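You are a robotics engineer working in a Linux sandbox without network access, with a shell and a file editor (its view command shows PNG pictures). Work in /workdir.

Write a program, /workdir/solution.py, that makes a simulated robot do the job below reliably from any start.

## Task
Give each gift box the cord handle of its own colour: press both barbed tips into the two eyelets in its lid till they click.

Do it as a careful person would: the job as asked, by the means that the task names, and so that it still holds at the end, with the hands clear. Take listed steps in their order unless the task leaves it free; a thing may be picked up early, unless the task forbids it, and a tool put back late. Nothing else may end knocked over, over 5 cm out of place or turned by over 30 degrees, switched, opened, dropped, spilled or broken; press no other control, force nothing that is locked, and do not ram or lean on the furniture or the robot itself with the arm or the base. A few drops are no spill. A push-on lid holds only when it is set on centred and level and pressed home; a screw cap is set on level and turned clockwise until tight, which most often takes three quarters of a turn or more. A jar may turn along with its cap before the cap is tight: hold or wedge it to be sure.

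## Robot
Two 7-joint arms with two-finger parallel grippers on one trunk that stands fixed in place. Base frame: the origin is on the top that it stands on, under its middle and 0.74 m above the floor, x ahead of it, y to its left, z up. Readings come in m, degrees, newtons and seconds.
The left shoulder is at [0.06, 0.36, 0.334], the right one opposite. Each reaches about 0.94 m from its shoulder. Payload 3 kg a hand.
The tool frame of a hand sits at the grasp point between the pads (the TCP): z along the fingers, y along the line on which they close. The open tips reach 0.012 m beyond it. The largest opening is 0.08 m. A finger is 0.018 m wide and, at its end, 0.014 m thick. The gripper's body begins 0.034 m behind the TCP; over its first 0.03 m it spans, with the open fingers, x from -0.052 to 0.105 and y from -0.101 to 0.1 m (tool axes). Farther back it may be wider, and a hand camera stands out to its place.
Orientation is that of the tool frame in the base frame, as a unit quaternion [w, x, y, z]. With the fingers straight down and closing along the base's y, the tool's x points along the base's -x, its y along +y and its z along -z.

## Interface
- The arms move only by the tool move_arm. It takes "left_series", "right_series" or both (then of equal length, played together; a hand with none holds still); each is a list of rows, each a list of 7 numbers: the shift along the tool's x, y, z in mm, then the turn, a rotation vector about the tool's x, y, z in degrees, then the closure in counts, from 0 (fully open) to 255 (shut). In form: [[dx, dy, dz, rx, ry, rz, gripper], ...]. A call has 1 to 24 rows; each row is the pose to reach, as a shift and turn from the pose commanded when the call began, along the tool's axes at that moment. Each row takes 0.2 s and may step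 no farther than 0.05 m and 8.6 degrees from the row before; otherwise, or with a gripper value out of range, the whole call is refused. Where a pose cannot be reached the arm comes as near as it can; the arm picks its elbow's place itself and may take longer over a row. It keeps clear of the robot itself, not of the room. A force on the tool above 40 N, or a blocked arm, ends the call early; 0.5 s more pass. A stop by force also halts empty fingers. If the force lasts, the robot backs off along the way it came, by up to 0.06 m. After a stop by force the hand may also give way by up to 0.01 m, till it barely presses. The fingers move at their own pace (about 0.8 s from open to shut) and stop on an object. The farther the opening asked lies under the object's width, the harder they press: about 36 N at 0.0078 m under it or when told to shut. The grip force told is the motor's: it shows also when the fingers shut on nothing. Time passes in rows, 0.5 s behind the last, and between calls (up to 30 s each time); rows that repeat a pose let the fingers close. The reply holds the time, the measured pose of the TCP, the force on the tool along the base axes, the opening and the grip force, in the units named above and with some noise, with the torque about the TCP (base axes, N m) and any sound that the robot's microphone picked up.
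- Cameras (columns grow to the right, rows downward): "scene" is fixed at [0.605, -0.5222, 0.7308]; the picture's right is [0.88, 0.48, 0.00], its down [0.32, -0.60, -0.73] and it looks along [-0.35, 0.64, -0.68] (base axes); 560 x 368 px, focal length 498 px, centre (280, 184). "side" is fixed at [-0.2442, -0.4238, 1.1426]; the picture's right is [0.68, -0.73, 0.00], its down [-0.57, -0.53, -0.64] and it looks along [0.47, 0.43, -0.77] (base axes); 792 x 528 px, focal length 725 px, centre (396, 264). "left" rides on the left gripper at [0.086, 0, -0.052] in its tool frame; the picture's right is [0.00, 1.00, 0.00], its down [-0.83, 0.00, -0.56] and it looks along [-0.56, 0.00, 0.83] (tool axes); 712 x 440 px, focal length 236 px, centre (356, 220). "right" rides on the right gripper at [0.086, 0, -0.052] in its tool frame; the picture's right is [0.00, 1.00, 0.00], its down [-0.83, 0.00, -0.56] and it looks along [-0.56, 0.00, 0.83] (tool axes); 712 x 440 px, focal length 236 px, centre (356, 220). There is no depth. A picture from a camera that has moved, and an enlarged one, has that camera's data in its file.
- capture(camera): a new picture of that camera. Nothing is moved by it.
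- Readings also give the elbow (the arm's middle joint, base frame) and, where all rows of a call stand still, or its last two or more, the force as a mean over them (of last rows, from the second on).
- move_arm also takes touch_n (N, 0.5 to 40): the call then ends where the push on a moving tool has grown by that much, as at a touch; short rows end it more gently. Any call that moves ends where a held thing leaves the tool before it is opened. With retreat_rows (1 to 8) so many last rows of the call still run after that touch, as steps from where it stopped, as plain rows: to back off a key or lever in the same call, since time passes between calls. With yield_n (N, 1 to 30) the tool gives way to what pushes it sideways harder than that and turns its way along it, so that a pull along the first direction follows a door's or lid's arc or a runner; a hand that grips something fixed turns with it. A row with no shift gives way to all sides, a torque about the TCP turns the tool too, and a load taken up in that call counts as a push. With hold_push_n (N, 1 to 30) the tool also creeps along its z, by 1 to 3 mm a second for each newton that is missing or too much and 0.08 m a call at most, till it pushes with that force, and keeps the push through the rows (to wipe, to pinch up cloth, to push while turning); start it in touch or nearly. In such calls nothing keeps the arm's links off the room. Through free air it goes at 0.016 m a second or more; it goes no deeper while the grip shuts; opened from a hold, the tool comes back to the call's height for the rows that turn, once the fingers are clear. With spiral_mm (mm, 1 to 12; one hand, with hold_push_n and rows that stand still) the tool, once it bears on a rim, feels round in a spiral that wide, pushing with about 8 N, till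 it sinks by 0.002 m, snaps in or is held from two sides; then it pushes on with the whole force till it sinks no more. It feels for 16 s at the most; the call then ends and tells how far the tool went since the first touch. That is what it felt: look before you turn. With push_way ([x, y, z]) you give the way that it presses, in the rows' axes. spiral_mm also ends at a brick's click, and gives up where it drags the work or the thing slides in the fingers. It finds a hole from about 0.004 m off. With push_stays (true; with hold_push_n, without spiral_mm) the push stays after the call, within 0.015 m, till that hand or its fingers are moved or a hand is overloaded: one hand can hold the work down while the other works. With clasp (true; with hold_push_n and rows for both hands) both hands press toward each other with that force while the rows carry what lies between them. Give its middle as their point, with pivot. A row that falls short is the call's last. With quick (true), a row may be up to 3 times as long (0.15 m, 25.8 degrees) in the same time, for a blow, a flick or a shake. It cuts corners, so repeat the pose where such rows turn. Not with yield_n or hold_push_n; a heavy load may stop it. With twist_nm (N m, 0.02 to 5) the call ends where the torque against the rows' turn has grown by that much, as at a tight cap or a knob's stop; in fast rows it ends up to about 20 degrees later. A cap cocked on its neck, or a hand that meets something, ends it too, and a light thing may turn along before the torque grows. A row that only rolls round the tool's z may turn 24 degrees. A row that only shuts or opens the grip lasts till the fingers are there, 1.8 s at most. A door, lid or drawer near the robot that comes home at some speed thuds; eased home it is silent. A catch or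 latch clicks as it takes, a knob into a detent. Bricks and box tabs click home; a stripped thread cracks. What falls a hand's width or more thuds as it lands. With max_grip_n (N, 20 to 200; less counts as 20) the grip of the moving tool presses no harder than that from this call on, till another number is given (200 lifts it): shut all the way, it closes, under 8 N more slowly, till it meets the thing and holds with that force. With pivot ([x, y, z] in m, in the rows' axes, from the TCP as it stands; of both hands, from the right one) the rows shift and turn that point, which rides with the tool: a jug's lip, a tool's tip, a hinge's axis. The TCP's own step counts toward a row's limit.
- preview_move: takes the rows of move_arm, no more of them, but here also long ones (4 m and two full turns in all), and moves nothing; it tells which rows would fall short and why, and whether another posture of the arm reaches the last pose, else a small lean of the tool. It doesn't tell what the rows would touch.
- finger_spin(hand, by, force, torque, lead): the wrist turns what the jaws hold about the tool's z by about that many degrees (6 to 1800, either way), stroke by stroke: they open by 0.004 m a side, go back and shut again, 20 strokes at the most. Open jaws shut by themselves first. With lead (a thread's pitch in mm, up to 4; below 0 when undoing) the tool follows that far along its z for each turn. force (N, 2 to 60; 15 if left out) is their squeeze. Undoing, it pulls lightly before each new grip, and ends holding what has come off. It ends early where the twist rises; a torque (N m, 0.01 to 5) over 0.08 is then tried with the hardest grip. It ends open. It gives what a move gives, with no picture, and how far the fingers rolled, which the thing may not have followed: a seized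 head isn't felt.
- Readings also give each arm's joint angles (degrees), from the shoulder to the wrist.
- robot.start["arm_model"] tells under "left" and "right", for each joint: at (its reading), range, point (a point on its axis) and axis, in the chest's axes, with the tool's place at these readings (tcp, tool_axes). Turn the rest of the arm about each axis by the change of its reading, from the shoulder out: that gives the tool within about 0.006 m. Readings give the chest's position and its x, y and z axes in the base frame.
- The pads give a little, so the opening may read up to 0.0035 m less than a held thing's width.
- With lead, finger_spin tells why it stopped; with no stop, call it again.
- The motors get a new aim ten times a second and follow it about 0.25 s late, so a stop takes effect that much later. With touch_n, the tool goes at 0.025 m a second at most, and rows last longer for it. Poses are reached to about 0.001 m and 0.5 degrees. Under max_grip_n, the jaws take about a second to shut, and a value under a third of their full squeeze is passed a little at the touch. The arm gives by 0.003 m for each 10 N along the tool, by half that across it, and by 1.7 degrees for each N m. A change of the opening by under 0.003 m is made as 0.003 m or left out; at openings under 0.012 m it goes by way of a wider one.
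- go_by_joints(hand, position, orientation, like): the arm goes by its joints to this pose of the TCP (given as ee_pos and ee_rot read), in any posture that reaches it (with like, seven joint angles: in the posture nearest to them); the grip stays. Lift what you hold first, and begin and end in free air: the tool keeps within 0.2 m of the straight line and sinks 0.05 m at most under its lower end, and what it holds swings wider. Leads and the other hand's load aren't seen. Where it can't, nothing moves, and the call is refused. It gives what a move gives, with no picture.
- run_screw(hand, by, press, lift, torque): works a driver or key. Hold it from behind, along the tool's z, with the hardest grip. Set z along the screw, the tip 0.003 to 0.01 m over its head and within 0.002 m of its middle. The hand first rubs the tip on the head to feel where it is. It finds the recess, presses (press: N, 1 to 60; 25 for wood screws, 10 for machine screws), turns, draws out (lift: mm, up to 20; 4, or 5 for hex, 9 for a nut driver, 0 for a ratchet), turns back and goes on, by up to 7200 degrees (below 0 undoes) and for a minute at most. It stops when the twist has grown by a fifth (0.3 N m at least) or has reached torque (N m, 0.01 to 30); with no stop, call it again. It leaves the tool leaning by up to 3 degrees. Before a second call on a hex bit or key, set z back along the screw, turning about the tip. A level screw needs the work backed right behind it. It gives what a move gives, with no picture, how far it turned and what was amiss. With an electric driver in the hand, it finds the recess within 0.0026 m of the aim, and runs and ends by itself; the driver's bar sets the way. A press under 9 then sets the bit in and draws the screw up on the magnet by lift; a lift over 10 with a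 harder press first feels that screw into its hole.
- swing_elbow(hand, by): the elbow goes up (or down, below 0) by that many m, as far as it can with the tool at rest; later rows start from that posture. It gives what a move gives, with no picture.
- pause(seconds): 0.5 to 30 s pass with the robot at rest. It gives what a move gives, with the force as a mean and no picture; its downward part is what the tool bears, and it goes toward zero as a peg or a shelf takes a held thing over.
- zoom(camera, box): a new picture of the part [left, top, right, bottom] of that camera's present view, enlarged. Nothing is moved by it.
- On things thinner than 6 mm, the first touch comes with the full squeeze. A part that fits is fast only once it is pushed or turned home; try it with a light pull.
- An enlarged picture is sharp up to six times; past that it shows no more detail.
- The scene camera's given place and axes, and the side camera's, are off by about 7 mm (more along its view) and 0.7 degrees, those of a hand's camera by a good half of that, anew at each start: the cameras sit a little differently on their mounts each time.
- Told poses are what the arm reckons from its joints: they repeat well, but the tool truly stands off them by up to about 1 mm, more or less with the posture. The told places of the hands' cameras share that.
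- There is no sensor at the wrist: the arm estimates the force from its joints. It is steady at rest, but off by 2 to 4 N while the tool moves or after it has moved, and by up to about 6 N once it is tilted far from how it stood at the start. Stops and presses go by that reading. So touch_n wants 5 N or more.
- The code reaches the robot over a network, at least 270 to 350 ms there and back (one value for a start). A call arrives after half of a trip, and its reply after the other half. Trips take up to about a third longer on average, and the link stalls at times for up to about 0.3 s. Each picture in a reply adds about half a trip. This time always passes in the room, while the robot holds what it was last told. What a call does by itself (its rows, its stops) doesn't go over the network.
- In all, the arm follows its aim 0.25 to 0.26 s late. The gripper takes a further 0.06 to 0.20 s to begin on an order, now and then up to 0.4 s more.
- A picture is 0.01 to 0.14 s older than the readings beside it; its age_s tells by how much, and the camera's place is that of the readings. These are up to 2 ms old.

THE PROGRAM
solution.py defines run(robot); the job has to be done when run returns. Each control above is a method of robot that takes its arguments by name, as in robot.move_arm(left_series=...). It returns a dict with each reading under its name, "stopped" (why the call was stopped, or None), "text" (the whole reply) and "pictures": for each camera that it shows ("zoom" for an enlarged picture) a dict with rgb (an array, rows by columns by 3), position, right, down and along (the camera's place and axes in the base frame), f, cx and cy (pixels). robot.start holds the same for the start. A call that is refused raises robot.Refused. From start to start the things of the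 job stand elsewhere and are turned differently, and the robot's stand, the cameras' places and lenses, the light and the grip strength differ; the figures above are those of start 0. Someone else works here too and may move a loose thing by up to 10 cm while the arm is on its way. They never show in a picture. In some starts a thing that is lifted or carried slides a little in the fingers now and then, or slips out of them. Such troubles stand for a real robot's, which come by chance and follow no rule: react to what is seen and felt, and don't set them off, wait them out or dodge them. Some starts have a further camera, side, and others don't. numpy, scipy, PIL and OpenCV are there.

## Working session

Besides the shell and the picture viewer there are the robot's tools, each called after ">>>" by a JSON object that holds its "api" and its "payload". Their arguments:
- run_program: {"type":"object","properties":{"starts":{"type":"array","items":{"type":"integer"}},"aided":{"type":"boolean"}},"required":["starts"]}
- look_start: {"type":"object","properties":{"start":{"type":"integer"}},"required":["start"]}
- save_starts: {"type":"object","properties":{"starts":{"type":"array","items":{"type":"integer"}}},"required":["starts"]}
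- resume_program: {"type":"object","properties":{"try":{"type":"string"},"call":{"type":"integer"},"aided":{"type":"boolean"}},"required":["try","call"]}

Start 0 reads:
time_s: 0.0
left_ee_pos: [0.4888, 0.4571, 0.2846]
left_ee_rot: [-0.001, 0.0, 1.0, 0.0]
left_wrist_force: [0.0, 0.0, 0.0]
left_ft_torque: [0.0, 0.0, 0.0]
left_gripper_width: 0.0801
left_gripper_force: 0.1
left_joint angles: [-13.6, -15.1, 0.8, 142.7, 0.3, 52.5, -13.0]
left_elbow: [0.0582, 0.3579, 0.661]
right_ee_pos: [0.6699, -0.1176, 0.3592]
right_ee_rot: [0.0, 0.0, 1.0, 0.0]
right_wrist_force: [0.0, 0.0, 0.0]
right_ft_torque: [0.0, 0.0, 0.0]
right_gripper_width: 0.0801
right_gripper_force: 0.1
right_joint angles: [19.0, 18.4, 3.1, 89.9, -1.0, 71.8, 22.3]
right_elbow: [0.2269, -0.2981, 0.6078]
chest position: [-0.0001, 0.0, 0.3341]
chest axes: [[1.0, 0.0, 0.0], [0.0, 1.0, 0.0], [0.0, 0.0, 1.0]]
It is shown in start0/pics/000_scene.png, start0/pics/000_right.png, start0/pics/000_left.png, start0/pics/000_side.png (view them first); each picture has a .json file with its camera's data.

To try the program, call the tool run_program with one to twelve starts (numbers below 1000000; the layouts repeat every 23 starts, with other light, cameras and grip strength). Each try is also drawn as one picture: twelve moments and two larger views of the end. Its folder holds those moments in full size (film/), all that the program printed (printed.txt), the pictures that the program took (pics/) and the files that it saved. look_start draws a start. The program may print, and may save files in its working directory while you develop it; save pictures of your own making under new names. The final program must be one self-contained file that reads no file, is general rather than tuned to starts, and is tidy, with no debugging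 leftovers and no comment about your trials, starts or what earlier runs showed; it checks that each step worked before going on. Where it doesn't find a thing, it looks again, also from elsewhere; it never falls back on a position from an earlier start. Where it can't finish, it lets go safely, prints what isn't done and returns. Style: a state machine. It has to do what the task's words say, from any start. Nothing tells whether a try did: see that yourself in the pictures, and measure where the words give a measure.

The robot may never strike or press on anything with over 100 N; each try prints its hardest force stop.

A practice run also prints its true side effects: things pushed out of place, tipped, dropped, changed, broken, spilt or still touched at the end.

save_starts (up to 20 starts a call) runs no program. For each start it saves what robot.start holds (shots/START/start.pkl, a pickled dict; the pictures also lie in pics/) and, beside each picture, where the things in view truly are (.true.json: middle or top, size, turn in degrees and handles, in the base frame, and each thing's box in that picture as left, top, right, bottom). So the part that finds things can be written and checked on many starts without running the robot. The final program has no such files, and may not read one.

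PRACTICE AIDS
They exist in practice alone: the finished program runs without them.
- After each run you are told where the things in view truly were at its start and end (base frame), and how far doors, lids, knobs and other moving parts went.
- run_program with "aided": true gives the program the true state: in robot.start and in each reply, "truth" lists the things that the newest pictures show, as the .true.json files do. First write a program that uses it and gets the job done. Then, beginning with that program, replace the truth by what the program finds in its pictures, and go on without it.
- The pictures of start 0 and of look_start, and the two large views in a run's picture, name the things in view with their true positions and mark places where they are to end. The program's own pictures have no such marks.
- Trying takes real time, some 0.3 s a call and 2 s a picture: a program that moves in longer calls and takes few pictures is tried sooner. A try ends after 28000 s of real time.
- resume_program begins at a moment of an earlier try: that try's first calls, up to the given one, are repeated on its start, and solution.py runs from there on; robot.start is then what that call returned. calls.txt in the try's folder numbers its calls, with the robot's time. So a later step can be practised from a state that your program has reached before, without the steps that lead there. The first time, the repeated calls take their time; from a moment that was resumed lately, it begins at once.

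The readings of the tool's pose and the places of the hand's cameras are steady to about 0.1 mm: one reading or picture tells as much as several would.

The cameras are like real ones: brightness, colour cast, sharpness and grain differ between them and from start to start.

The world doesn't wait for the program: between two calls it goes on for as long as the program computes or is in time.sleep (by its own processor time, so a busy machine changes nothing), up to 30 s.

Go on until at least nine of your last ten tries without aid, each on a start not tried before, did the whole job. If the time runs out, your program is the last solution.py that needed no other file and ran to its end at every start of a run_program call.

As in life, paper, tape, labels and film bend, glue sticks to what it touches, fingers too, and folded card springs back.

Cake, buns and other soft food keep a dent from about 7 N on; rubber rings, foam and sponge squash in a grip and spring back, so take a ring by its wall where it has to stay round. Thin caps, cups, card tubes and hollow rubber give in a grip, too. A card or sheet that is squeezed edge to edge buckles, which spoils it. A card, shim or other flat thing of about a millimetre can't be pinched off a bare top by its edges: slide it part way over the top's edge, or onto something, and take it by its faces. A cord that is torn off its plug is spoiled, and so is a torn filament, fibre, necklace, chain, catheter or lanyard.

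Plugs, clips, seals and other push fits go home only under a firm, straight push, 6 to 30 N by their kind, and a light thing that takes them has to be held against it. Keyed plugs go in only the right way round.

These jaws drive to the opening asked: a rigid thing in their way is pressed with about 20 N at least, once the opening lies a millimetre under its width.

```bash
cd /workdir; ls -laR . | head -50; for f in start0/pics/*.json; do echo $f; cat $f; echo; done; nproc; free -g; python3 -V
```

```text
.:
total 16
drwxr-xr-x  4 agent agent 4096 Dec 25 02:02 .
drwxr-xr-x 22 root  root  4096 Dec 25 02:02 ..
drwxr-xr-x  2 agent agent 4096 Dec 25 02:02 pics
drwxr-xr-x  3 agent agent 4096 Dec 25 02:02 start0

./pics:
total 8
drwxr-xr-x 2 agent agent 4096 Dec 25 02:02 .
drwxr-xr-x 4 agent agent 4096 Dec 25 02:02 ..

./start0:
total 12
drwxr-xr-x 3 agent agent 4096 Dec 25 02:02 .
drwxr-xr-x 4 agent agent 4096 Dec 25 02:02 ..
drwxr-xr-x 2 agent agent 4096 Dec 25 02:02 pics

./start0/pics:
total 1732
drwxr-xr-x 2 agent agent   4096 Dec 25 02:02 .
drwxr-xr-x 3 agent agent   4096 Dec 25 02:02 ..
-rw-r--r-- 1 agent agent    195 Jan  1  1970 000_left.json
-rw-r--r-- 1 agent agent 438991 Jan  1  1970 000_left.png
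-rw-r--r-- 1 agent agent    196 Jan  1  1970 000_right.json
-rw-r--r-- 1 agent agent 377043 Jan  1  1970 000_right.png
-rw-r--r-- 1 agent agent    197 Jan  1  1970 000_scene.json
-rw-r--r-- 1 agent agent 338635 Jan  1  1970 000_scene.png
-rw-r--r-- 1 agent agent    197 Jan  1  1970 000_side.json
-rw-r--r-- 1 agent agent 583500 Jan  1  1970 000_side.png
start0/pics/000_left.json
{"position": [0.4028, 0.4581, 0.3364], "right": [0.0004, 1.0, -0.001], "down": [0.8277, 0.0003, 0.5611], "along": [0.5611, -0.0011, -0.8277], "f": 235.5, "cx": 356.0, "cy": 220.0, "age_s": 0.109}
start0/pics/000_right.json
{"position": [0.584, -0.1178, 0.4119], "right": [0.001, 1.0, -0.0002], "down": [0.8269, -0.0007, 0.5624], "along": [0.5624, -0.0007, -0.8269], "f": 235.5, "cx": 356.0, "cy": 220.0, "age_s": 0.102}
start0/pics/000_scene.json
{"position": [0.605, -0.5222, 0.7308], "right": [0.8798, 0.4753, 0.0], "down": [0.3234, -0.5986, -0.7328], "along": [-0.3483, 0.6448, -0.6804], "f": 498.4, "cx": 280.0, "cy": 184.0, "age_s": 0.114}
start0/pics/000_side.json
{"position": [-0.2442, -0.4238, 1.1426], "right": [0.6806, -0.7327, 0.0], "down": [-0.5656, -0.5254, -0.6356], "along": [0.4657, 0.4326, -0.772], "f": 725.3, "cx": 396.0, "cy": 264.0, "age_s": 0.1}
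2
               total        used        free      shared  buff/cache   available
Mem:               3           0           3           0           0           3
Swap:              0           0           0
Python 3.13.15
```

View /workdir/start0/pics/000_scene.png

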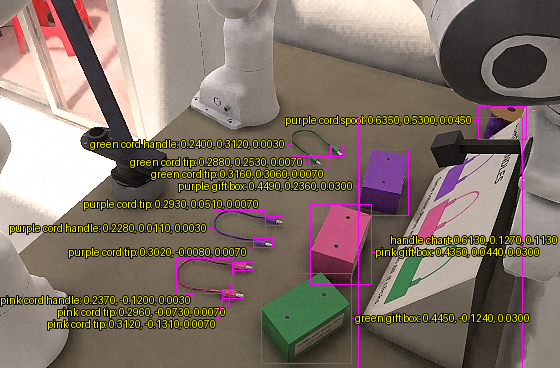

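View /workdir/start0/pics/000_right.png

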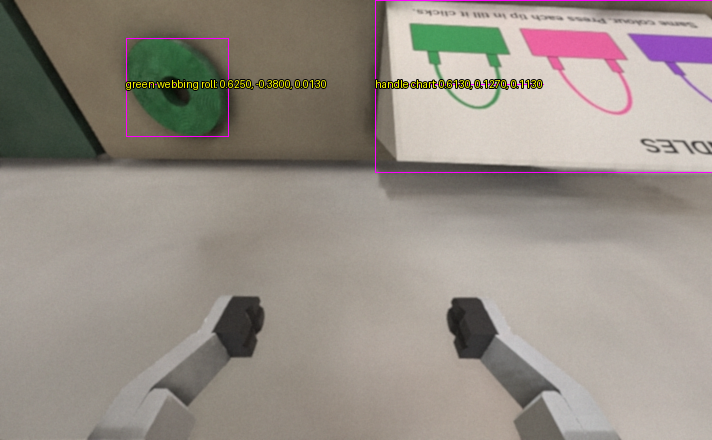

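View /workdir/start0/pics/000_left.png

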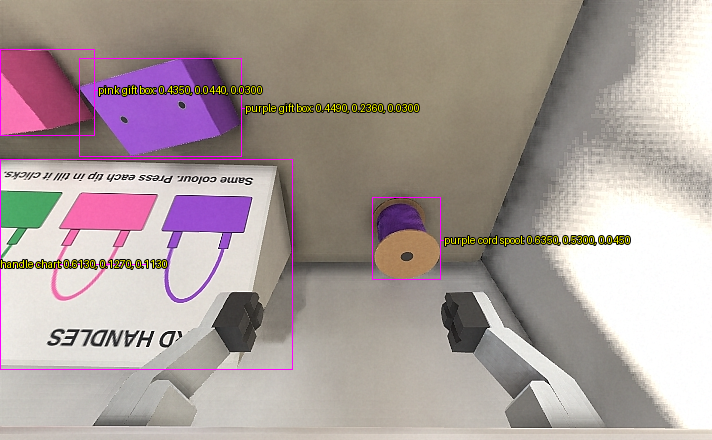

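View /workdir/start0/pics/000_side.png

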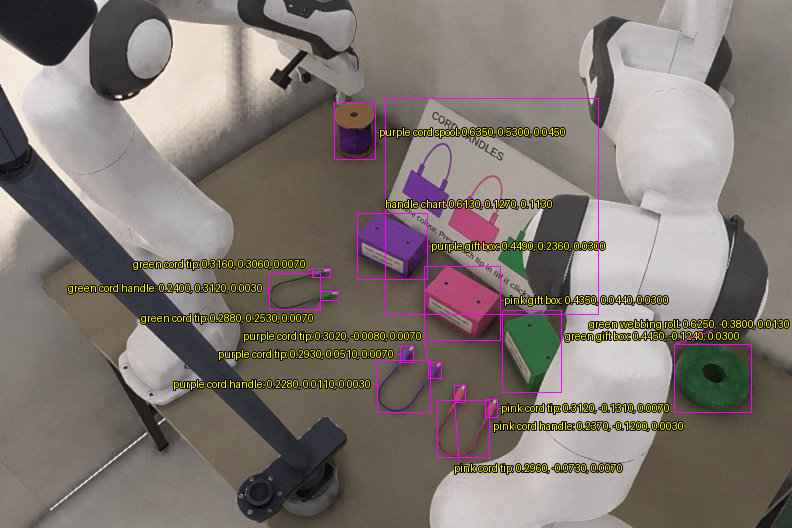

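>>> {"api": "save_starts", "payload": {"starts": [0,1,2,3,4,5,6,7,8,9,10,11]}}

```text
shots/0: start.pkl, pics/000_scene.true.json, pics/000_right.true.json, pics/000_left.true.json, pics/000_side.true.json
shots/1: start.pkl, pics/000_scene.true.json, pics/000_right.true.json, pics/000_left.true.json, pics/000_side.true.json
shots/2: start.pkl, pics/000_scene.true.json, pics/000_right.true.json, pics/000_left.true.json, pics/000_side.true.json
shots/3: start.pkl, pics/000_scene.true.json, pics/000_right.true.json, pics/000_left.true.json, pics/000_side.true.json
shots/4: start.pkl, pics/000_scene.true.json, pics/000_right.true.json, pics/000_left.true.json, pics/000_side.true.json
shots/5: start.pkl, pics/000_scene.true.json, pics/000_right.true.json, pics/000_left.true.json, pics/000_side.true.json
shots/6: start.pkl, pics/000_scene.true.json, pics/000_right.true.json, pics/000_left.true.json, pics/000_side.true.json
shots/7: start.pkl, pics/000_scene.true.json, pics/000_right.true.json, pics/000_left.true.json, pics/000_side.true.json
shots/8: start.pkl, pics/000_scene.true.json, pics/000_right.true.json, pics/000_left.true.json, pics/000_side.true.json
shots/9: start.pkl, pics/000_scene.true.json, pics/000_right.true.json, pics/000_left.true.json, pics/000_side.true.json
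shots/10: start.pkl, pics/000_scene.true.json, pics/000_right.true.json, pics/000_left.true.json, pics/000_side.true.json
shots/11: start.pkl, pics/000_scene.true.json, pics/000_right.true.json, pics/000_left.true.json, pics/000_side.true.json
```

```bash
cd /workdir; ls -la shots/0 shots/0/pics; cat shots/0/pics/000_side.true.json; python3 -c "
import pickle
s=pickle.load(open('shots/0/start.pkl','rb'))
for k,v in s.items():
    if k=='pictures':
        for c,p in v.items(): print(c,{a:(b if a!='rgb' else b.shape) for a,b in p.items()})
    else: print(k,':',v)
"; pip list 2>/dev/null
```

```text
shots/0:
total 3684
drwxr-xr-x  3 agent agent    4096 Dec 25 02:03 .
drwxr-xr-x 14 agent agent    4096 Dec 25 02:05 ..
drwxr-xr-x  2 agent agent    4096 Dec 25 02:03 pics
-rw-r--r--  1 agent agent 3757493 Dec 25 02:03 start.pkl

shots/0/pics:
total 1772
drwxr-xr-x 2 agent agent   4096 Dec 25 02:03 .
drwxr-xr-x 3 agent agent   4096 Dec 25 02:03 ..
-rw-r--r-- 1 agent agent    195 Jan  1  1970 000_left.json
-rw-r--r-- 1 agent agent 451204 Jan  1  1970 000_left.png
-rw-r--r-- 1 agent agent   2435 Jan  1  1970 000_left.true.json
-rw-r--r-- 1 agent agent    196 Jan  1  1970 000_right.json
-rw-r--r-- 1 agent agent 401891 Jan  1  1970 000_right.png
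-rw-r--r-- 1 agent agent   2382 Jan  1  1970 000_right.true.json
-rw-r--r-- 1 agent agent    197 Jan  1  1970 000_scene.json
-rw-r--r-- 1 agent agent 329712 Jan  1  1970 000_scene.png
-rw-r--r-- 1 agent agent   2733 Jan  1  1970 000_scene.true.json
-rw-r--r-- 1 agent agent    197 Jan  1  1970 000_side.json
-rw-r--r-- 1 agent agent 581225 Jan  1  1970 000_side.png
-rw-r--r-- 1 agent agent   2761 Jan  1  1970 000_side.true.json
{"time_s": 0.0, "things": [{"name": "purple cord handle", "centre": [0.228, 0.011, 0.003], "corners": [[0.194, 0.029, 0.002], [0.201, -0.017, 0.002], [0.285, -0.011, 0.007], [0.276, 0.048, 0.007]], "top_z": 0.007, "box": [377, 360, 430, 412]}, {"name": "purple cord tip", "centre": [0.293, 0.051, 0.007], "size": [0.013, 0.013, 0.036], "yaw": -81.0, "tilt": 90, "foot_top_z": [0.0, 0.013], "box": [400, 346, 413, 362]}, {"name": "purple cord tip", "centre": [0.302, -0.008, 0.007], "size": [0.013, 0.013, 0.036], "yaw": -81.0, "tilt": 90, "foot_top_z": [0.0, 0.013], "box": [428, 362, 441, 378]}, {"name": "pink cord handle", "centre": [0.237, -0.12, 0.003], "corners": [[0.201, -0.105, 0.002], [0.213, -0.151, 0.002], [0.296, -0.135, 0.007], [0.28, -0.077, 0.007]], "top_z": 0.007, "box": [437, 400, 489, 457]}, {"name": "pink cord tip", "centre": [0.296, -0.073, 0.007], "size": [0.013, 0.013, 0.036], "yaw": -75.0, "tilt": 90, "foot_top_z": [0.0, 0.013], "box": [454, 385, 465, 402]}, {"name": "pink cord tip", "centre": [0.312, -0.131, 0.007], "size": [0.013, 0.013, 0.036], "yaw": -75.0, "tilt": 90, "foot_top_z": [0.0, 0.013], "box": [485, 399, 497, 417]}, {"name": "green cord handle", "centre": [0.24, 0.312, 0.003], "corners": [[0.202, 0.306, 0.002], [0.273, 0.261, 0.007], [0.301, 0.314, 0.007], [0.224, 0.348, 0.002]], "top_z": 0.007, "box": [269, 273, 320, 309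]}, {"name": "green cord tip", "centre": [0.316, 0.306, 0.007], "size": [0.013, 0.013, 0.036], "yaw": -118.0, "tilt": 90, "foot_top_z": [0.0, 0.013], "box": [312, 268, 330, 277]}, {"name": "green cord tip", "centre": [0.288, 0.253, 0.007], "size": [0.013, 0.013, 0.036], "yaw": -118.0, "tilt": 90, "foot_top_z": [0.0, 0.013], "box": [320, 291, 338, 300]}, {"name": "purple cord spool", "centre": [0.635, 0.53, 0.045], "size": [0.092, 0.092, 0.09], "yaw": -90.0, "tilt": 0, "foot_top_z": [0.0, 0.09], "box": [334, 102, 375, 159]}, {"name": "purple gift box", "centre": [0.449, 0.236, 0.03], "size": [0.12, 0.075, 0.06], "yaw": -78.0, "tilt": 0, "foot_top_z": [0.0, 0.06], "box": [357, 213, 427, 279]}, {"name": "handle chart", "centre": [0.613, 0.127, 0.113], "size": [0.42, 0.17, 0.225], "yaw": -92.0, "tilt": 0, "foot_top_z": [0.0, 0.225], "box": [385, 98, 598, 314]}, {"name": "green gift box", "centre": [0.445, -0.124, 0.03], "size": [0.12, 0.075, 0.06], "yaw": -117.0, "tilt": 0, "foot_top_z": [0.0, 0.06], "box": [502, 310, 561, 392]}, {"name": "pink gift box", "centre": [0.435, 0.044, 0.03], "size": [0.12, 0.075, 0.06], "yaw": -84.0, "tilt": 0, "foot_top_z": [0.0, 0.06], "box": [424, 266, 500, 340]}, {"name": "green webbing roll", "centre": [0.625, -0.38, 0.013], "size": [0.124, 0.121, 0.025], "yaw": -90.0, "tilt": 0, "foot_top_z": [0.0, 0.025], "box": [674, 344, 751, 412]}]}stopped : None
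text : time_s: 0.0
left_ee_pos: [0.4888, 0.4571, 0.2846]
left_ee_rot: [-0.001, 0.0, 1.0, 0.0]
left_wrist_force: [0.0, 0.0, 0.0]
left_ft_torque: [0.0, 0.0, 0.0]
left_gripper_width: 0.0801
left_gripper_force: 0.1
left_joint angles: [-13.6, -15.1, 0.8, 142.7, 0.3, 52.5, -13.0]
left_elbow: [0.0582, 0.3579, 0.661]
right_ee_pos: [0.6699, -0.1176, 0.3592]
right_ee_rot: [0.0, 0.0, 1.0, 0.0]
right_wrist_force: [0.0, 0.0, 0.0]
right_ft_torque: [0.0, 0.0, 0.0]
right_gripper_width: 0.0801
right_gripper_force: 0.1
right_joint angles: [19.0, 18.4, 3.1, 89.9, -1.0, 71.8, 22.3]
right_elbow: [0.2269, -0.2981, 0.6078]
chest position: [-0.0001, 0.0, 0.3341]
chest axes: [[1.0, 0.0, 0.0], [0.0, 1.0, 0.0], [0.0, 0.0, 1.0]]
time_s : 0.0
left_ee_pos : [0.4888, 0.4571, 0.2846]
left_ee_rot : [-0.001, 0.0, 1.0, 0.0]
left_wrist_force : [0.0, 0.0, 0.0]
left_ft_torque : [0.0, 0.0, 0.0]
left_gripper_width : 0.0801
left_gripper_force : 0.1
left_joint angles : [-13.6, -15.1, 0.8, 142.7, 0.3, 52.5, -13.0]
left_elbow : [0.0582, 0.3579, 0.661]
right_ee_pos : [0.6699, -0.1176, 0.3592]
right_ee_rot : [0.0, 0.0, 1.0, 0.0]
right_wrist_force : [0.0, 0.0, 0.0]
right_ft_torque : [0.0, 0.0, 0.0]
right_gripper_width : 0.0801
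right_gripper_force : 0.1
right_joint angles : [19.0, 18.4, 3.1, 89.9, -1.0, 71.8, 22.3]
right_elbow : [0.2269, -0.2981, 0.6078]
chest position : [-0.0001, 0.0, 0.3341]
chest axes : [[1.0, 0.0, 0.0], [0.0, 1.0, 0.0], [0.0, 0.0, 1.0]]
scene {'position': array([ 0.605 , -0.5222,  0.7308]), 'right': array([0.8798, 0.4753, 0.    ]), 'down': array([ 0.3234, -0.5986, -0.7328]), 'along': array([-0.3483,  0.6448, -0.6804]), 'f': 498.4, 'cx': 280.0, 'cy': 184.0, 'age_s': 0.114, 'rgb': (368, 560, 3)}
right {'position': array([ 0.584 , -0.1178,  0.4119]), 'right': array([ 1.e-03,  1.e+00, -2.e-04]), 'down': array([ 8.269e-01, -7.000e-04,  5.624e-01]), 'along': array([ 5.624e-01, -7.000e-04, -8.269e-01]), 'f': 235.5, 'cx': 356.0, 'cy': 220.0, 'age_s': 0.102, 'rgb': (440, 712, 3)}
left {'position': array([0.4028, 0.4581, 0.3364]), 'right': array([ 4.e-04,  1.e+00, -1.e-03]), 'down': array([8.277e-01, 3.000e-04, 5.611e-01]), 'along': array([ 0.5611, -0.0011, -0.8277]), 'f': 235.5, 'cx': 356.0, 'cy': 220.0, 'age_s': 0.109, 'rgb': (440, 712, 3)}
side {'position': array([-0.2442, -0.4238,  1.1426]), 'right': array([ 0.6806, -0.7327,  0.    ]), 'down': array([-0.5656, -0.5254, -0.6356]), 'along': array([ 0.4657,  0.4326, -0.772 ]), 'f': 725.3, 'cx': 396.0, 'cy': 264.0, 'age_s': 0.1, 'rgb': (528, 792, 3)}
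arm_model : {'left': {'at': [-13.58, -15.09, 0.81, 142.66, 0.28, 52.5, -12.97], 'range': [[-164.0, 164.0], [-99.0, 99.0], [-164.0, 164.0], [6.0, 174.0], [-164.0, 164.0], [-33.0, 179.0], [-209.0, 119.0]], 'point': [[0.06, 0.36, 0.0], [0.06, 0.36, 0.0], [-0.02, 0.3407, 0.3051], [0.0577, 0.3583, 0.3266], [0.4034, 0.4374, 0.1578], [0.4034, 0.4374, 0.1578], [0.4891, 0.4571, 0.0507]], 'axis': [[0.0, 0.0, -1.0], [-0.2348, 0.972, 0.0], [0.253, 0.0611, -0.9655], [-0.2215, 0.9752, 0.0037], [-0.7724, -0.1777, 0.6098], [-0.2245, 0.9745, -0.0003], [0.0012, 0.0006, 1.0]], 'slides': [False, False, False, False, False, False, False], 'tcp': [0.4889, 0.4571, -0.0493], 'tool_axes': [[-1.0, -0.0001, 0.0012], [-0.0001, 1.0, -0.0006], [-0.0012, -0.0006, -1.0]]}, 'right': {'at': [19.04, 18.4, 3.06, 89.86, -1.01, 71.76, 22.3], 'range': [[-164.0, 164.0], [-99.0, 99.0], [-164.0, 164.0], [6.0, 174.0], [-164.0, 164.0], [-33.0, 179.0], [-209.0, 119.0]], 'point': [[0.06, -0.36, 0.0], [0.06, -0.36, 0.0], [0.1543, -0.3275, 0.2999], [0.2267, -0.2978, 0.2739], [0.5887, -0.1512, 0.2321], [0.5887, -0.1512, 0.2321], [0.6701, -0.1178, 0.1251]], 'axis': [[0.0, 0.0, 1.0], [-0.3263, 0.9453, 0.0], [0.2983, 0.103, 0.9489], [-0.3737, 0.9274, 0.0169], [0.879, 0.3599, -0.3129], [-0.3789, 0.9254, 0.0002], [0.0001, 0.0002, -1.0]], 'slides': [False, False, False, False, False, False, False], 'tcp': [0.6701, -0.1178, 0.0251], 'tool_axes': [[-1.0, 0.0007, -0.0001], [0.0007, 1.0, 0.0002], [0.0001, 0.0002, -1.0]]}}
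```

```bash
cd /workdir; cat > montage.py <<'E'
import sys, pickle, numpy as np, cv2
from PIL import Image
def mont(ims, cols):
    h=max(i.shape[0] for i in ims); w=max(i.shape[1] for i in ims)
    rows=(len(ims)+cols-1)//cols
    o=np.zeros((rows*h,cols*w,3),np.uint8)
    for k,i in enumerate(ims):
        r,c=divmod(k,cols); o[r*h:r*h+i.shape[0],c*w:c*w+i.shape[1]]=i
    return o
if __name__=='__main__':
    cam=sys.argv[1]; ims=[]
    for s in sys.argv[3:]:
        d=pickle.load(open(f'shots/{s}/start.pkl','rb'))
        if cam in d['pictures']:
            im=d['pictures'][cam]['rgb'].copy(); cv2.putText(im,s,(5,20),0,0.7,(255,255,0),2); ims.append(im)
    Image.fromarray(mont(ims,3)).save(sys.argv[2])
E
python3 montage.py scene /tmp/m1.png 0 1 2 3 4 5 6 7 8 9 10 11
python3 - <<'E'
import json,glob,pickle
for s in range(12):
    d=pickle.load(open(f'/workdir/shots/{s}/start.pkl','rb'))
    print('---',s,list(d['pictures']),d['left_ee_pos'],d['right_ee_pos'],d['chest position'],d['arm_model']['left']['point'][0],d['arm_model']['right']['point'][0], d['pictures']['scene']['position'],d['pictures']['scene']['f'],d['pictures']['left']['f'])
    th={}
    for f in glob.glob(f'/workdir/shots/{s}/pics/*.true.json'):
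        for t in json.load(open(f))['things']:
            th[(t['name'],tuple(t['centre']))]=t
    for k in sorted(th):
        t=th[k]; print('  ',k,t.get('size'),t.get('yaw'),t.get('tilt'))
E
```

```text
--- 0 ['scene', 'right', 'left', 'side'] [0.4888, 0.4571, 0.2846] [0.6699, -0.1176, 0.3592] [-0.0001, 0.0, 0.3341] [0.06, 0.36, 0.0] [0.06, -0.36, 0.0] [ 0.605  -0.5222  0.7308] 498.4 235.5
   ('green cord handle', (0.24, 0.312, 0.003)) None None None
   ('green cord tip', (0.288, 0.253, 0.007)) [0.013, 0.013, 0.036] -118.0 90
   ('green cord tip', (0.316, 0.306, 0.007)) [0.013, 0.013, 0.036] -118.0 90
   ('green gift box', (0.445, -0.124, 0.03)) [0.12, 0.075, 0.06] -117.0 0
   ('green webbing roll', (0.625, -0.38, 0.013)) [0.124, 0.121, 0.025] -90.0 0
   ('handle chart', (0.613, 0.127, 0.113)) [0.42, 0.17, 0.225] -92.0 0
   ('pink cord handle', (0.237, -0.12, 0.003)) None None None
   ('pink cord tip', (0.296, -0.073, 0.007)) [0.013, 0.013, 0.036] -75.0 90
   ('pink cord tip', (0.312, -0.131, 0.007)) [0.013, 0.013, 0.036] -75.0 90
   ('pink gift box', (0.435, 0.044, 0.03)) [0.12, 0.075, 0.06] -84.0 0
   ('purple cord handle', (0.228, 0.011, 0.003)) None None None
   ('purple cord spool', (0.635, 0.53, 0.045)) [0.092, 0.092, 0.09] -90.0 0
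   ('purple cord tip', (0.293, 0.051, 0.007)) [0.013, 0.013, 0.036] -81.0 90
   ('purple cord tip', (0.302, -0.008, 0.007)) [0.013, 0.013, 0.036] -81.0 90
   ('purple gift box', (0.449, 0.236, 0.03)) [0.12, 0.075, 0.06] -78.0 0
--- 1 ['scene', 'right', 'left', 'side'] [0.5957, 0.1361, 0.2755] [0.4797, -0.3077, 0.2629] [0.0, 0.0, 0.334] [0.06, 0.36, 0.0] [0.06, -0.36, 0.0] [ 0.4726 -0.8847  0.3264] 505.5 235.5
   ('green cord handle', (0.174, -0.031, 0.003)) None None None
   ('green cord tip', (0.213, 0.034, 0.006)) [0.013, 0.013, 0.036] -59.0 90
   ('green cord tip', (0.243, -0.012, 0.007)) [0.013, 0.013, 0.036] -66.0 90
   ('green gift box', (0.451, -0.274, 0.03)) [0.12, 0.075, 0.06] -104.0 0
   ('green webbing roll', (0.625, -0.53, 0.013)) [0.124, 0.121, 0.025] -90.0 0
   ('handle chart', (0.616, -0.127, 0.113)) [0.42, 0.17, 0.225] -93.0 0
   ('pink cord handle', (0.2, -0.2, 0.003)) None None None
   ('pink cord tip', (0.245, -0.138, 0.007)) [0.013, 0.013, 0.036] -59.0 90
   ('pink cord tip', (0.276, -0.19, 0.007)) [0.013, 0.013, 0.036] -59.0 90
   ('pink gift box', (0.414, -0.056, 0.03)) [0.12, 0.075, 0.06] -79.0 0
   ('purple cord handle', (0.247, -0.017, 0.003)) None None None
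   ('purple cord spool', (0.635, 0.38, 0.045)) [0.092, 0.092, 0.09] -90.0 0
   ('purple cord tip', (0.301, -0.074, 0.006)) [0.013, 0.013, 0.036] -107.0 90
   ('purple cord tip', (0.319, -0.015, 0.007)) [0.013, 0.013, 0.036] -107.0 90
   ('purple gift box', (0.422, 0.1, 0.03)) [0.12, 0.075, 0.06] -62.0 0
--- 2 ['scene', 'right', 'left', 'side'] [0.5066, 0.2295, 0.3678] [0.5623, -0.1249, 0.3612] [0.0001, 0.0, 0.334] [0.06, 0.36, 0.0] [0.06, -0.36, 0.0] [ 0.0961 -0.6135  0.634 ] 462.0 235.5
   ('green cord handle', (0.213, 0.154, 0.003)) None None None
   ('green cord tip', (0.281, 0.187, 0.007)) [0.013, 0.013, 0.036] -87.0 90
   ('green cord tip', (0.284, 0.127, 0.007)) [0.013, 0.013, 0.036] -87.0 90
   ('green gift box', (0.438, -0.129, 0.03)) [0.12, 0.075, 0.06] -106.0 0
   ('handle chart', (0.623, 0.034, 0.113)) [0.42, 0.17, 0.225] -93.0 0
   ('pink cord handle', (0.263, -0.128, 0.003)) None None None
   ('pink cord tip', (0.331, -0.162, 0.007)) [0.013, 0.013, 0.036] -94.0 90
   ('pink cord tip', (0.334, -0.102, 0.007)) [0.013, 0.013, 0.036] -94.0 90
   ('pink gift box', (0.43, 0.049, 0.03)) [0.12, 0.075, 0.06] -108.0 0
   ('purple cord handle', (0.226, -0.042, 0.003)) None None None
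   ('purple cord spool', (0.635, 0.48, 0.045)) [0.092, 0.092, 0.09] -90.0 0
   ('purple cord tip', (0.286, 0.004, 0.007)) [0.013, 0.013, 0.036] -76.0 90
   ('purple cord tip', (0.301, -0.054, 0.007)) [0.013, 0.013, 0.036] -76.0 90
   ('purple gift box', (0.468, 0.207, 0.03)) [0.12, 0.075, 0.06] -95.0 0
--- 3 ['scene', 'right', 'left', 'side'] [0.4967, 0.396, 0.2954] [0.6048, -0.1685, 0.3257] [-0.0, 0.0002, 0.3341] [0.06, 0.36, 0.0] [0.06, -0.36, 0.0] [ 0.1225 -0.6425  0.6143] 463.1 235.5
   ('green cord handle', (0.189, 0.175, 0.003)) None None None
   ('green cord tip', (0.253, 0.135, 0.007)) [0.013, 0.013, 0.036] -99.0 90
   ('green cord tip', (0.262, 0.195, 0.007)) [0.013, 0.013, 0.036] -99.0 90
   ('green gift box', (0.425, -0.196, 0.03)) [0.12, 0.075, 0.06] -94.0 0
   ('green webbing roll', (0.625, -0.43, 0.013)) [0.124, 0.121, 0.025] -90.0 0
   ('handle chart', (0.61, -0.008, 0.113)) [0.42, 0.17, 0.225] -87.0 0
   ('pink cord handle', (0.202, -0.114, 0.003)) None None None
   ('pink cord tip', (0.261, -0.162, 0.007)) [0.013, 0.013, 0.036] -106.0 90
   ('pink cord tip', (0.278, -0.105, 0.007)) [0.013, 0.013, 0.036] -106.0 90
   ('pink gift box', (0.416, 0.037, 0.03)) [0.12, 0.075, 0.06] -120.0 0
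   ('purple cord handle', (0.209, 0.035, 0.003)) None None None
   ('purple cord spool', (0.635, 0.48, 0.045)) [0.092, 0.092, 0.09] -90.0 0
   ('purple cord tip', (0.265, 0.085, 0.007)) [0.013, 0.013, 0.036] -72.0 90
   ('purple cord tip', (0.284, 0.029, 0.007)) [0.013, 0.013, 0.036] -72.0 90
   ('purple gift box', (0.44, 0.228, 0.03)) [0.12, 0.075, 0.06] -110.0 0
--- 4 ['scene', 'right', 'left', 'side'] [0.5418, 0.1404, 0.2844] [0.4656, -0.2722, 0.3628] [-0.0001, 0.0001, 0.3339] [0.06, 0.36, 0.0] [0.06, -0.36, 0.0] [ 0.0157 -0.6092  0.7169] 505.5 235.5
   ('green cord handle', (0.181, 0.021, 0.003)) None None None
   ('green cord tip', (0.247, -0.017, 0.007)) [0.013, 0.013, 0.036] -96.0 90
   ('green cord tip', (0.254, 0.043, 0.007)) [0.013, 0.013, 0.036] -96.0 90
   ('green gift box', (0.432, -0.234, 0.03)) [0.12, 0.075, 0.06] -76.0 0
   ('handle chart', (0.617, -0.124, 0.113)) [0.42, 0.17, 0.225] -94.0 0
   ('pink cord handle', (0.226, -0.205, 0.003)) None None None
   ('pink cord tip', (0.284, -0.156, 0.007)) [0.013, 0.013, 0.036] -72.0 90
   ('pink cord tip', (0.302, -0.213, 0.007)) [0.013, 0.013, 0.036] -72.0 90
   ('pink gift box', (0.431, -0.077, 0.03)) [0.12, 0.075, 0.06] -92.0 0
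   ('purple cord handle', (0.278, -0.085, 0.003)) None None None
   ('purple cord spool', (0.635, 0.38, 0.045)) [0.092, 0.092, 0.09] -90.0 0
   ('purple cord tip', (0.343, -0.045, 0.007)) [0.013, 0.013, 0.036] -82.0 90
   ('purple cord tip', (0.351, -0.105, 0.007)) [0.013, 0.013, 0.036] -82.0 90
   ('purple gift box', (0.421, 0.095, 0.03)) [0.12, 0.075, 0.06] -95.0 0
--- 5 ['scene', 'right', 'left', 'side'] [0.5406, 0.2286, 0.2595] [0.5781, -0.1887, 0.2774] [0.0001, 0.0, 0.3342] [0.06, 0.36, 0.0] [0.06, -0.36, 0.0] [ 0.4866 -0.7055  0.6123] 505.5 235.5
   ('green cord handle', (0.13, 0.116, 0.003)) None None None
   ('green cord tip', (0.167, 0.183, 0.007)) [0.013, 0.013, 0.036] -52.0 90
   ('green cord tip', (0.204, 0.136, 0.007)) [0.013, 0.013, 0.036] -52.0 90
   ('green gift box', (0.338, -0.206, 0.03)) [0.12, 0.075, 0.06] -83.0 0
   ('green webbing roll', (0.525, -0.48, 0.013)) [0.124, 0.121, 0.025] -90.0 0
   ('handle chart', (0.527, 0.024, 0.113)) [0.42, 0.17, 0.225] -89.0 0
   ('pink cord handle', (0.031, -0.139, 0.003)) None None None
   ('pink cord tip', (0.1, -0.106, 0.007)) [0.013, 0.013, 0.036] -88.0 90
   ('pink cord tip', (0.102, -0.166, 0.007)) [0.013, 0.013, 0.036] -88.0 90
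   ('pink gift box', (0.347, -0.05, 0.03)) [0.12, 0.075, 0.06] -106.0 0
   ('purple cord handle', (0.163, -0.056, 0.003)) None None None
   ('purple cord spool', (0.535, 0.43, 0.045)) [0.092, 0.092, 0.09] -90.0 0
   ('purple cord tip', (0.212, 0.001, 0.007)) [0.013, 0.013, 0.036] -64.0 90
   ('purple cord tip', (0.238, -0.052, 0.007)) [0.013, 0.013, 0.036] -64.0 90
   ('purple gift box', (0.317, 0.124, 0.03)) [0.12, 0.075, 0.06] -87.0 0
--- 6 ['scene', 'right', 'left', 'side'] [0.6345, 0.0865, 0.3034] [0.5058, -0.391, 0.2665] [-0.0, 0.0001, 0.3341] [0.06, 0.36, 0.0] [0.06, -0.36, 0.0] [-0.0972 -0.0117  0.8834] 246.5 235.5
   ('green cord handle', (0.257, 0.071, 0.003)) None None None
   ('green cord tip', (0.319, 0.027, 0.007)) [0.013, 0.013, 0.036] -102.0 90
   ('green cord tip', (0.331, 0.086, 0.007)) [0.013, 0.013, 0.036] -102.0 90
   ('green gift box', (0.406, -0.279, 0.03)) [0.12, 0.075, 0.06] -93.0 0
   ('green webbing roll', (0.625, -0.53, 0.013)) [0.124, 0.121, 0.025] -90.0 0
   ('handle chart', (0.618, 0.012, 0.113)) [0.42, 0.17, 0.225] -92.0 0
   ('pink cord handle', (0.137, -0.154, 0.003)) None None None
   ('pink cord tip', (0.206, -0.186, 0.007)) [0.013, 0.013, 0.036] -92.0 90
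   ('pink cord tip', (0.208, -0.126, 0.007)) [0.013, 0.013, 0.036] -92.0 90
   ('pink gift box', (0.439, -0.093, 0.03)) [0.12, 0.075, 0.06] -71.0 0
   ('purple cord handle', (0.263, -0.09, 0.003)) None None None
   ('purple cord spool', (0.635, 0.38, 0.045)) [0.092, 0.092, 0.09] -90.0 0
   ('purple cord tip', (0.313, -0.146, 0.007)) [0.013, 0.013, 0.036] -115.0 90
   ('purple cord tip', (0.338, -0.092, 0.007)) [0.013, 0.013, 0.036] -115.0 90
   ('purple gift box', (0.449, 0.097, 0.03)) [0.12, 0.075, 0.06] -68.0 0
--- 7 ['scene', 'right', 'left', 'side'] [0.6239, 0.3137, 0.3081] [0.6034, -0.2305, 0.3328] [-0.0001, -0.0001, 0.3341] [0.06, 0.36, 0.0] [0.06, -0.36, 0.0] [-0.0964 -0.0017  0.8831] 227.5 235.5
   ('green cord handle', (0.136, 0.13, 0.003)) None None None
   ('green cord tip', (0.197, 0.084, 0.007)) [0.013, 0.013, 0.036] -104.0 90
   ('green cord tip', (0.211, 0.143, 0.007)) [0.013, 0.013, 0.036] -104.0 90
   ('green gift box', (0.429, -0.172, 0.03)) [0.12, 0.075, 0.06] -111.0 0
   ('green webbing roll', (0.625, -0.43, 0.013)) [0.124, 0.121, 0.025] -90.0 0
   ('handle chart', (0.624, 0.035, 0.113)) [0.42, 0.17, 0.225] -91.0 0
   ('pink cord handle', (0.258, -0.194, 0.003)) None None None
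   ('pink cord tip', (0.307, -0.135, 0.007)) [0.013, 0.013, 0.036] -63.0 90
   ('pink cord tip', (0.334, -0.189, 0.007)) [0.013, 0.013, 0.036] -63.0 90
   ('pink gift box', (0.456, 0.008, 0.03)) [0.12, 0.075, 0.06] -94.0 0
   ('purple cord handle', (0.292, 0.016, 0.003)) None None None
   ('purple cord spool', (0.635, 0.48, 0.045)) [0.092, 0.092, 0.09] -90.0 0
   ('purple cord tip', (0.339, 0.076, 0.007)) [0.013, 0.013, 0.036] -62.0 90
   ('purple cord tip', (0.368, 0.023, 0.007)) [0.013, 0.013, 0.036] -62.0 90
   ('purple gift box', (0.422, 0.166, 0.03)) [0.12, 0.075, 0.06] -99.0 0
--- 8 ['scene', 'right', 'left', 'side'] [0.4692, 0.4894, 0.348] [0.5267, 0.0112, 0.2831] [0.0002, 0.0001, 0.3341] [0.06, 0.36, 0.0] [0.06, -0.36, 0.0] [ 0.3879 -0.6328  0.3507] 505.5 235.5
   ('green cord handle', (0.179, 0.12, 0.003)) None None None
   ('green cord tip', (0.242, 0.163, 0.007)) [0.013, 0.013, 0.036] -79.0 90
   ('green cord tip', (0.253, 0.104, 0.007)) [0.013, 0.013, 0.036] -79.0 90
   ('green gift box', (0.328, -0.054, 0.03)) [0.12, 0.075, 0.06] -86.0 0
   ('handle chart', (0.524, 0.123, 0.113)) [0.42, 0.17, 0.225] -89.0 0
   ('pink cord handle', (0.093, -0.055, 0.003)) None None None
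   ('pink cord tip', (0.153, -0.003, 0.006)) [0.013, 0.013, 0.036] -61.0 90
   ('pink cord tip', (0.164, -0.059, 0.006)) [0.013, 0.013, 0.036] -70.0 90
   ('pink gift box', (0.345, 0.085, 0.03)) [0.12, 0.075, 0.06] -90.0 0
   ('purple cord handle', (0.135, -0.011, 0.003)) None None None
   ('purple cord spool', (0.535, 0.53, 0.045)) [0.092, 0.092, 0.09] -90.0 0
   ('purple cord tip', (0.197, 0.039, 0.006)) [0.013, 0.013, 0.036] -80.0 90
   ('purple cord tip', (0.208, -0.025, 0.006)) [0.013, 0.013, 0.036] -81.0 90
   ('purple gift box', (0.352, 0.25, 0.03)) [0.12, 0.075, 0.06] -96.0 0
--- 9 ['scene', 'right', 'left', 'side'] [0.6526, 0.227, 0.3143] [0.5158, -0.1888, 0.3328] [0.0, -0.0001, 0.334] [0.06, 0.36, 0.0] [0.06, -0.36, 0.0] [ 0.5466 -0.7407  0.6328] 505.5 235.5
   ('green cord handle', (0.154, 0.114, 0.003)) None None None
   ('green cord tip', (0.199, 0.053, 0.007)) [0.013, 0.013, 0.036] -120.0 90
   ('green cord tip', (0.229, 0.104, 0.007)) [0.013, 0.013, 0.036] -120.0 90
   ('green gift box', (0.421, -0.229, 0.03)) [0.12, 0.075, 0.06] -70.0 0
   ('green webbing roll', (0.625, -0.48, 0.013)) [0.124, 0.121, 0.025] -90.0 0
   ('handle chart', (0.618, 0.031, 0.113)) [0.42, 0.17, 0.225] -90.0 0
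   ('pink cord handle', (0.195, -0.179, 0.003)) None None None
   ('pink cord tip', (0.247, -0.124, 0.007)) [0.013, 0.013, 0.036] -66.0 90
   ('pink cord tip', (0.271, -0.179, 0.007)) [0.013, 0.013, 0.036] -66.0 90
   ('pink gift box', (0.453, -0.005, 0.03)) [0.12, 0.075, 0.06] -93.0 0
   ('purple cord handle', (0.32, -0.095, 0.003)) None None None
   ('purple cord spool', (0.635, 0.43, 0.045)) [0.092, 0.092, 0.09] -90.0 0
   ('purple cord tip', (0.377, -0.045, 0.007)) [0.013, 0.013, 0.036] -72.0 90
   ('purple cord tip', (0.395, -0.102, 0.007)) [0.013, 0.013, 0.036] -72.0 90
   ('purple gift box', (0.45, 0.166, 0.03)) [0.12, 0.075, 0.06] -116.0 0
--- 10 ['scene', 'right', 'left', 'side'] [0.6089, 0.1999, 0.3453] [0.5718, -0.343, 0.3118] [-0.0001, -0.0, 0.334] [0.06, 0.36, 0.0] [0.06, -0.36, 0.0] [ 0.5784 -0.8267  0.516 ] 505.5 235.5
   ('green cord handle', (0.25, 0.036, 0.003)) None None None
   ('green cord tip', (0.287, 0.102, 0.007)) [0.013, 0.013, 0.036] -52.0 90
   ('green cord tip', (0.324, 0.055, 0.007)) [0.013, 0.013, 0.036] -52.0 90
   ('green gift box', (0.468, -0.194, 0.03)) [0.12, 0.075, 0.06] -94.0 0
   ('green webbing roll', (0.625, -0.48, 0.013)) [0.124, 0.121, 0.025] -90.0 0
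   ('handle chart', (0.614, -0.018, 0.113)) [0.42, 0.17, 0.225] -91.0 0
   ('pink cord handle', (0.173, -0.149, 0.003)) None None None
   ('pink cord tip', (0.231, -0.099, 0.007)) [0.013, 0.013, 0.036] -72.0 90
   ('pink cord tip', (0.249, -0.157, 0.007)) [0.013, 0.013, 0.036] -72.0 90
   ('pink gift box', (0.427, -0.043, 0.03)) [0.12, 0.075, 0.06] -113.0 0
   ('purple cord handle', (0.257, -0.049, 0.003)) None None None
   ('purple cord spool', (0.635, 0.43, 0.045)) [0.092, 0.092, 0.09] -90.0 0
   ('purple cord tip', (0.318, -0.095, 0.007)) [0.013, 0.013, 0.036] -104.0 90
   ('purple cord tip', (0.332, -0.037, 0.007)) [0.013, 0.013, 0.036] -104.0 90
   ('purple gift box', (0.446, 0.182, 0.03)) [0.12, 0.075, 0.06] -118.0 0
--- 11 ['scene', 'right', 'left', 'side'] [0.4943, 0.2659, 0.344] [0.6253, -0.1348, 0.3284] [-0.0, -0.0002, 0.334] [0.06, 0.36, 0.0] [0.06, -0.36, 0.0] [ 0.2559 -0.5743  0.7361] 505.5 235.5
   ('green cord handle', (0.187, 0.163, 0.003)) None None None
   ('green cord tip', (0.249, 0.12, 0.007)) [0.013, 0.013, 0.036] -101.0 90
   ('green cord tip', (0.261, 0.179, 0.007)) [0.013, 0.013, 0.036] -101.0 90
   ('green gift box', (0.447, -0.123, 0.03)) [0.12, 0.075, 0.06] -80.0 0
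   ('green webbing roll', (0.625, -0.43, 0.013)) [0.124, 0.121, 0.025] -90.0 0
   ('handle chart', (0.624, 0.049, 0.113)) [0.42, 0.17, 0.225] -87.0 0
   ('pink cord handle', (0.219, -0.096, 0.003)) None None None
   ('pink cord tip', (0.288, -0.128, 0.007)) [0.013, 0.013, 0.036] -91.0 90
   ('pink cord tip', (0.289, -0.068, 0.007)) [0.013, 0.013, 0.036] -91.0 90
   ('pink gift box', (0.46, 0.029, 0.03)) [0.12, 0.075, 0.06] -94.0 0
   ('purple cord handle', (0.265, 0.048, 0.003)) None None None
   ('purple cord spool', (0.635, 0.48, 0.045)) [0.092, 0.092, 0.09] -90.0 0
   ('purple cord tip', (0.326, 0.003, 0.007)) [0.013, 0.013, 0.036] -102.0 90
   ('purple cord tip', (0.339, 0.062, 0.007)) [0.013, 0.013, 0.036] -102.0 90
   ('purple gift box', (0.453, 0.222, 0.03)) [0.12, 0.075, 0.06] -117.0 0
```

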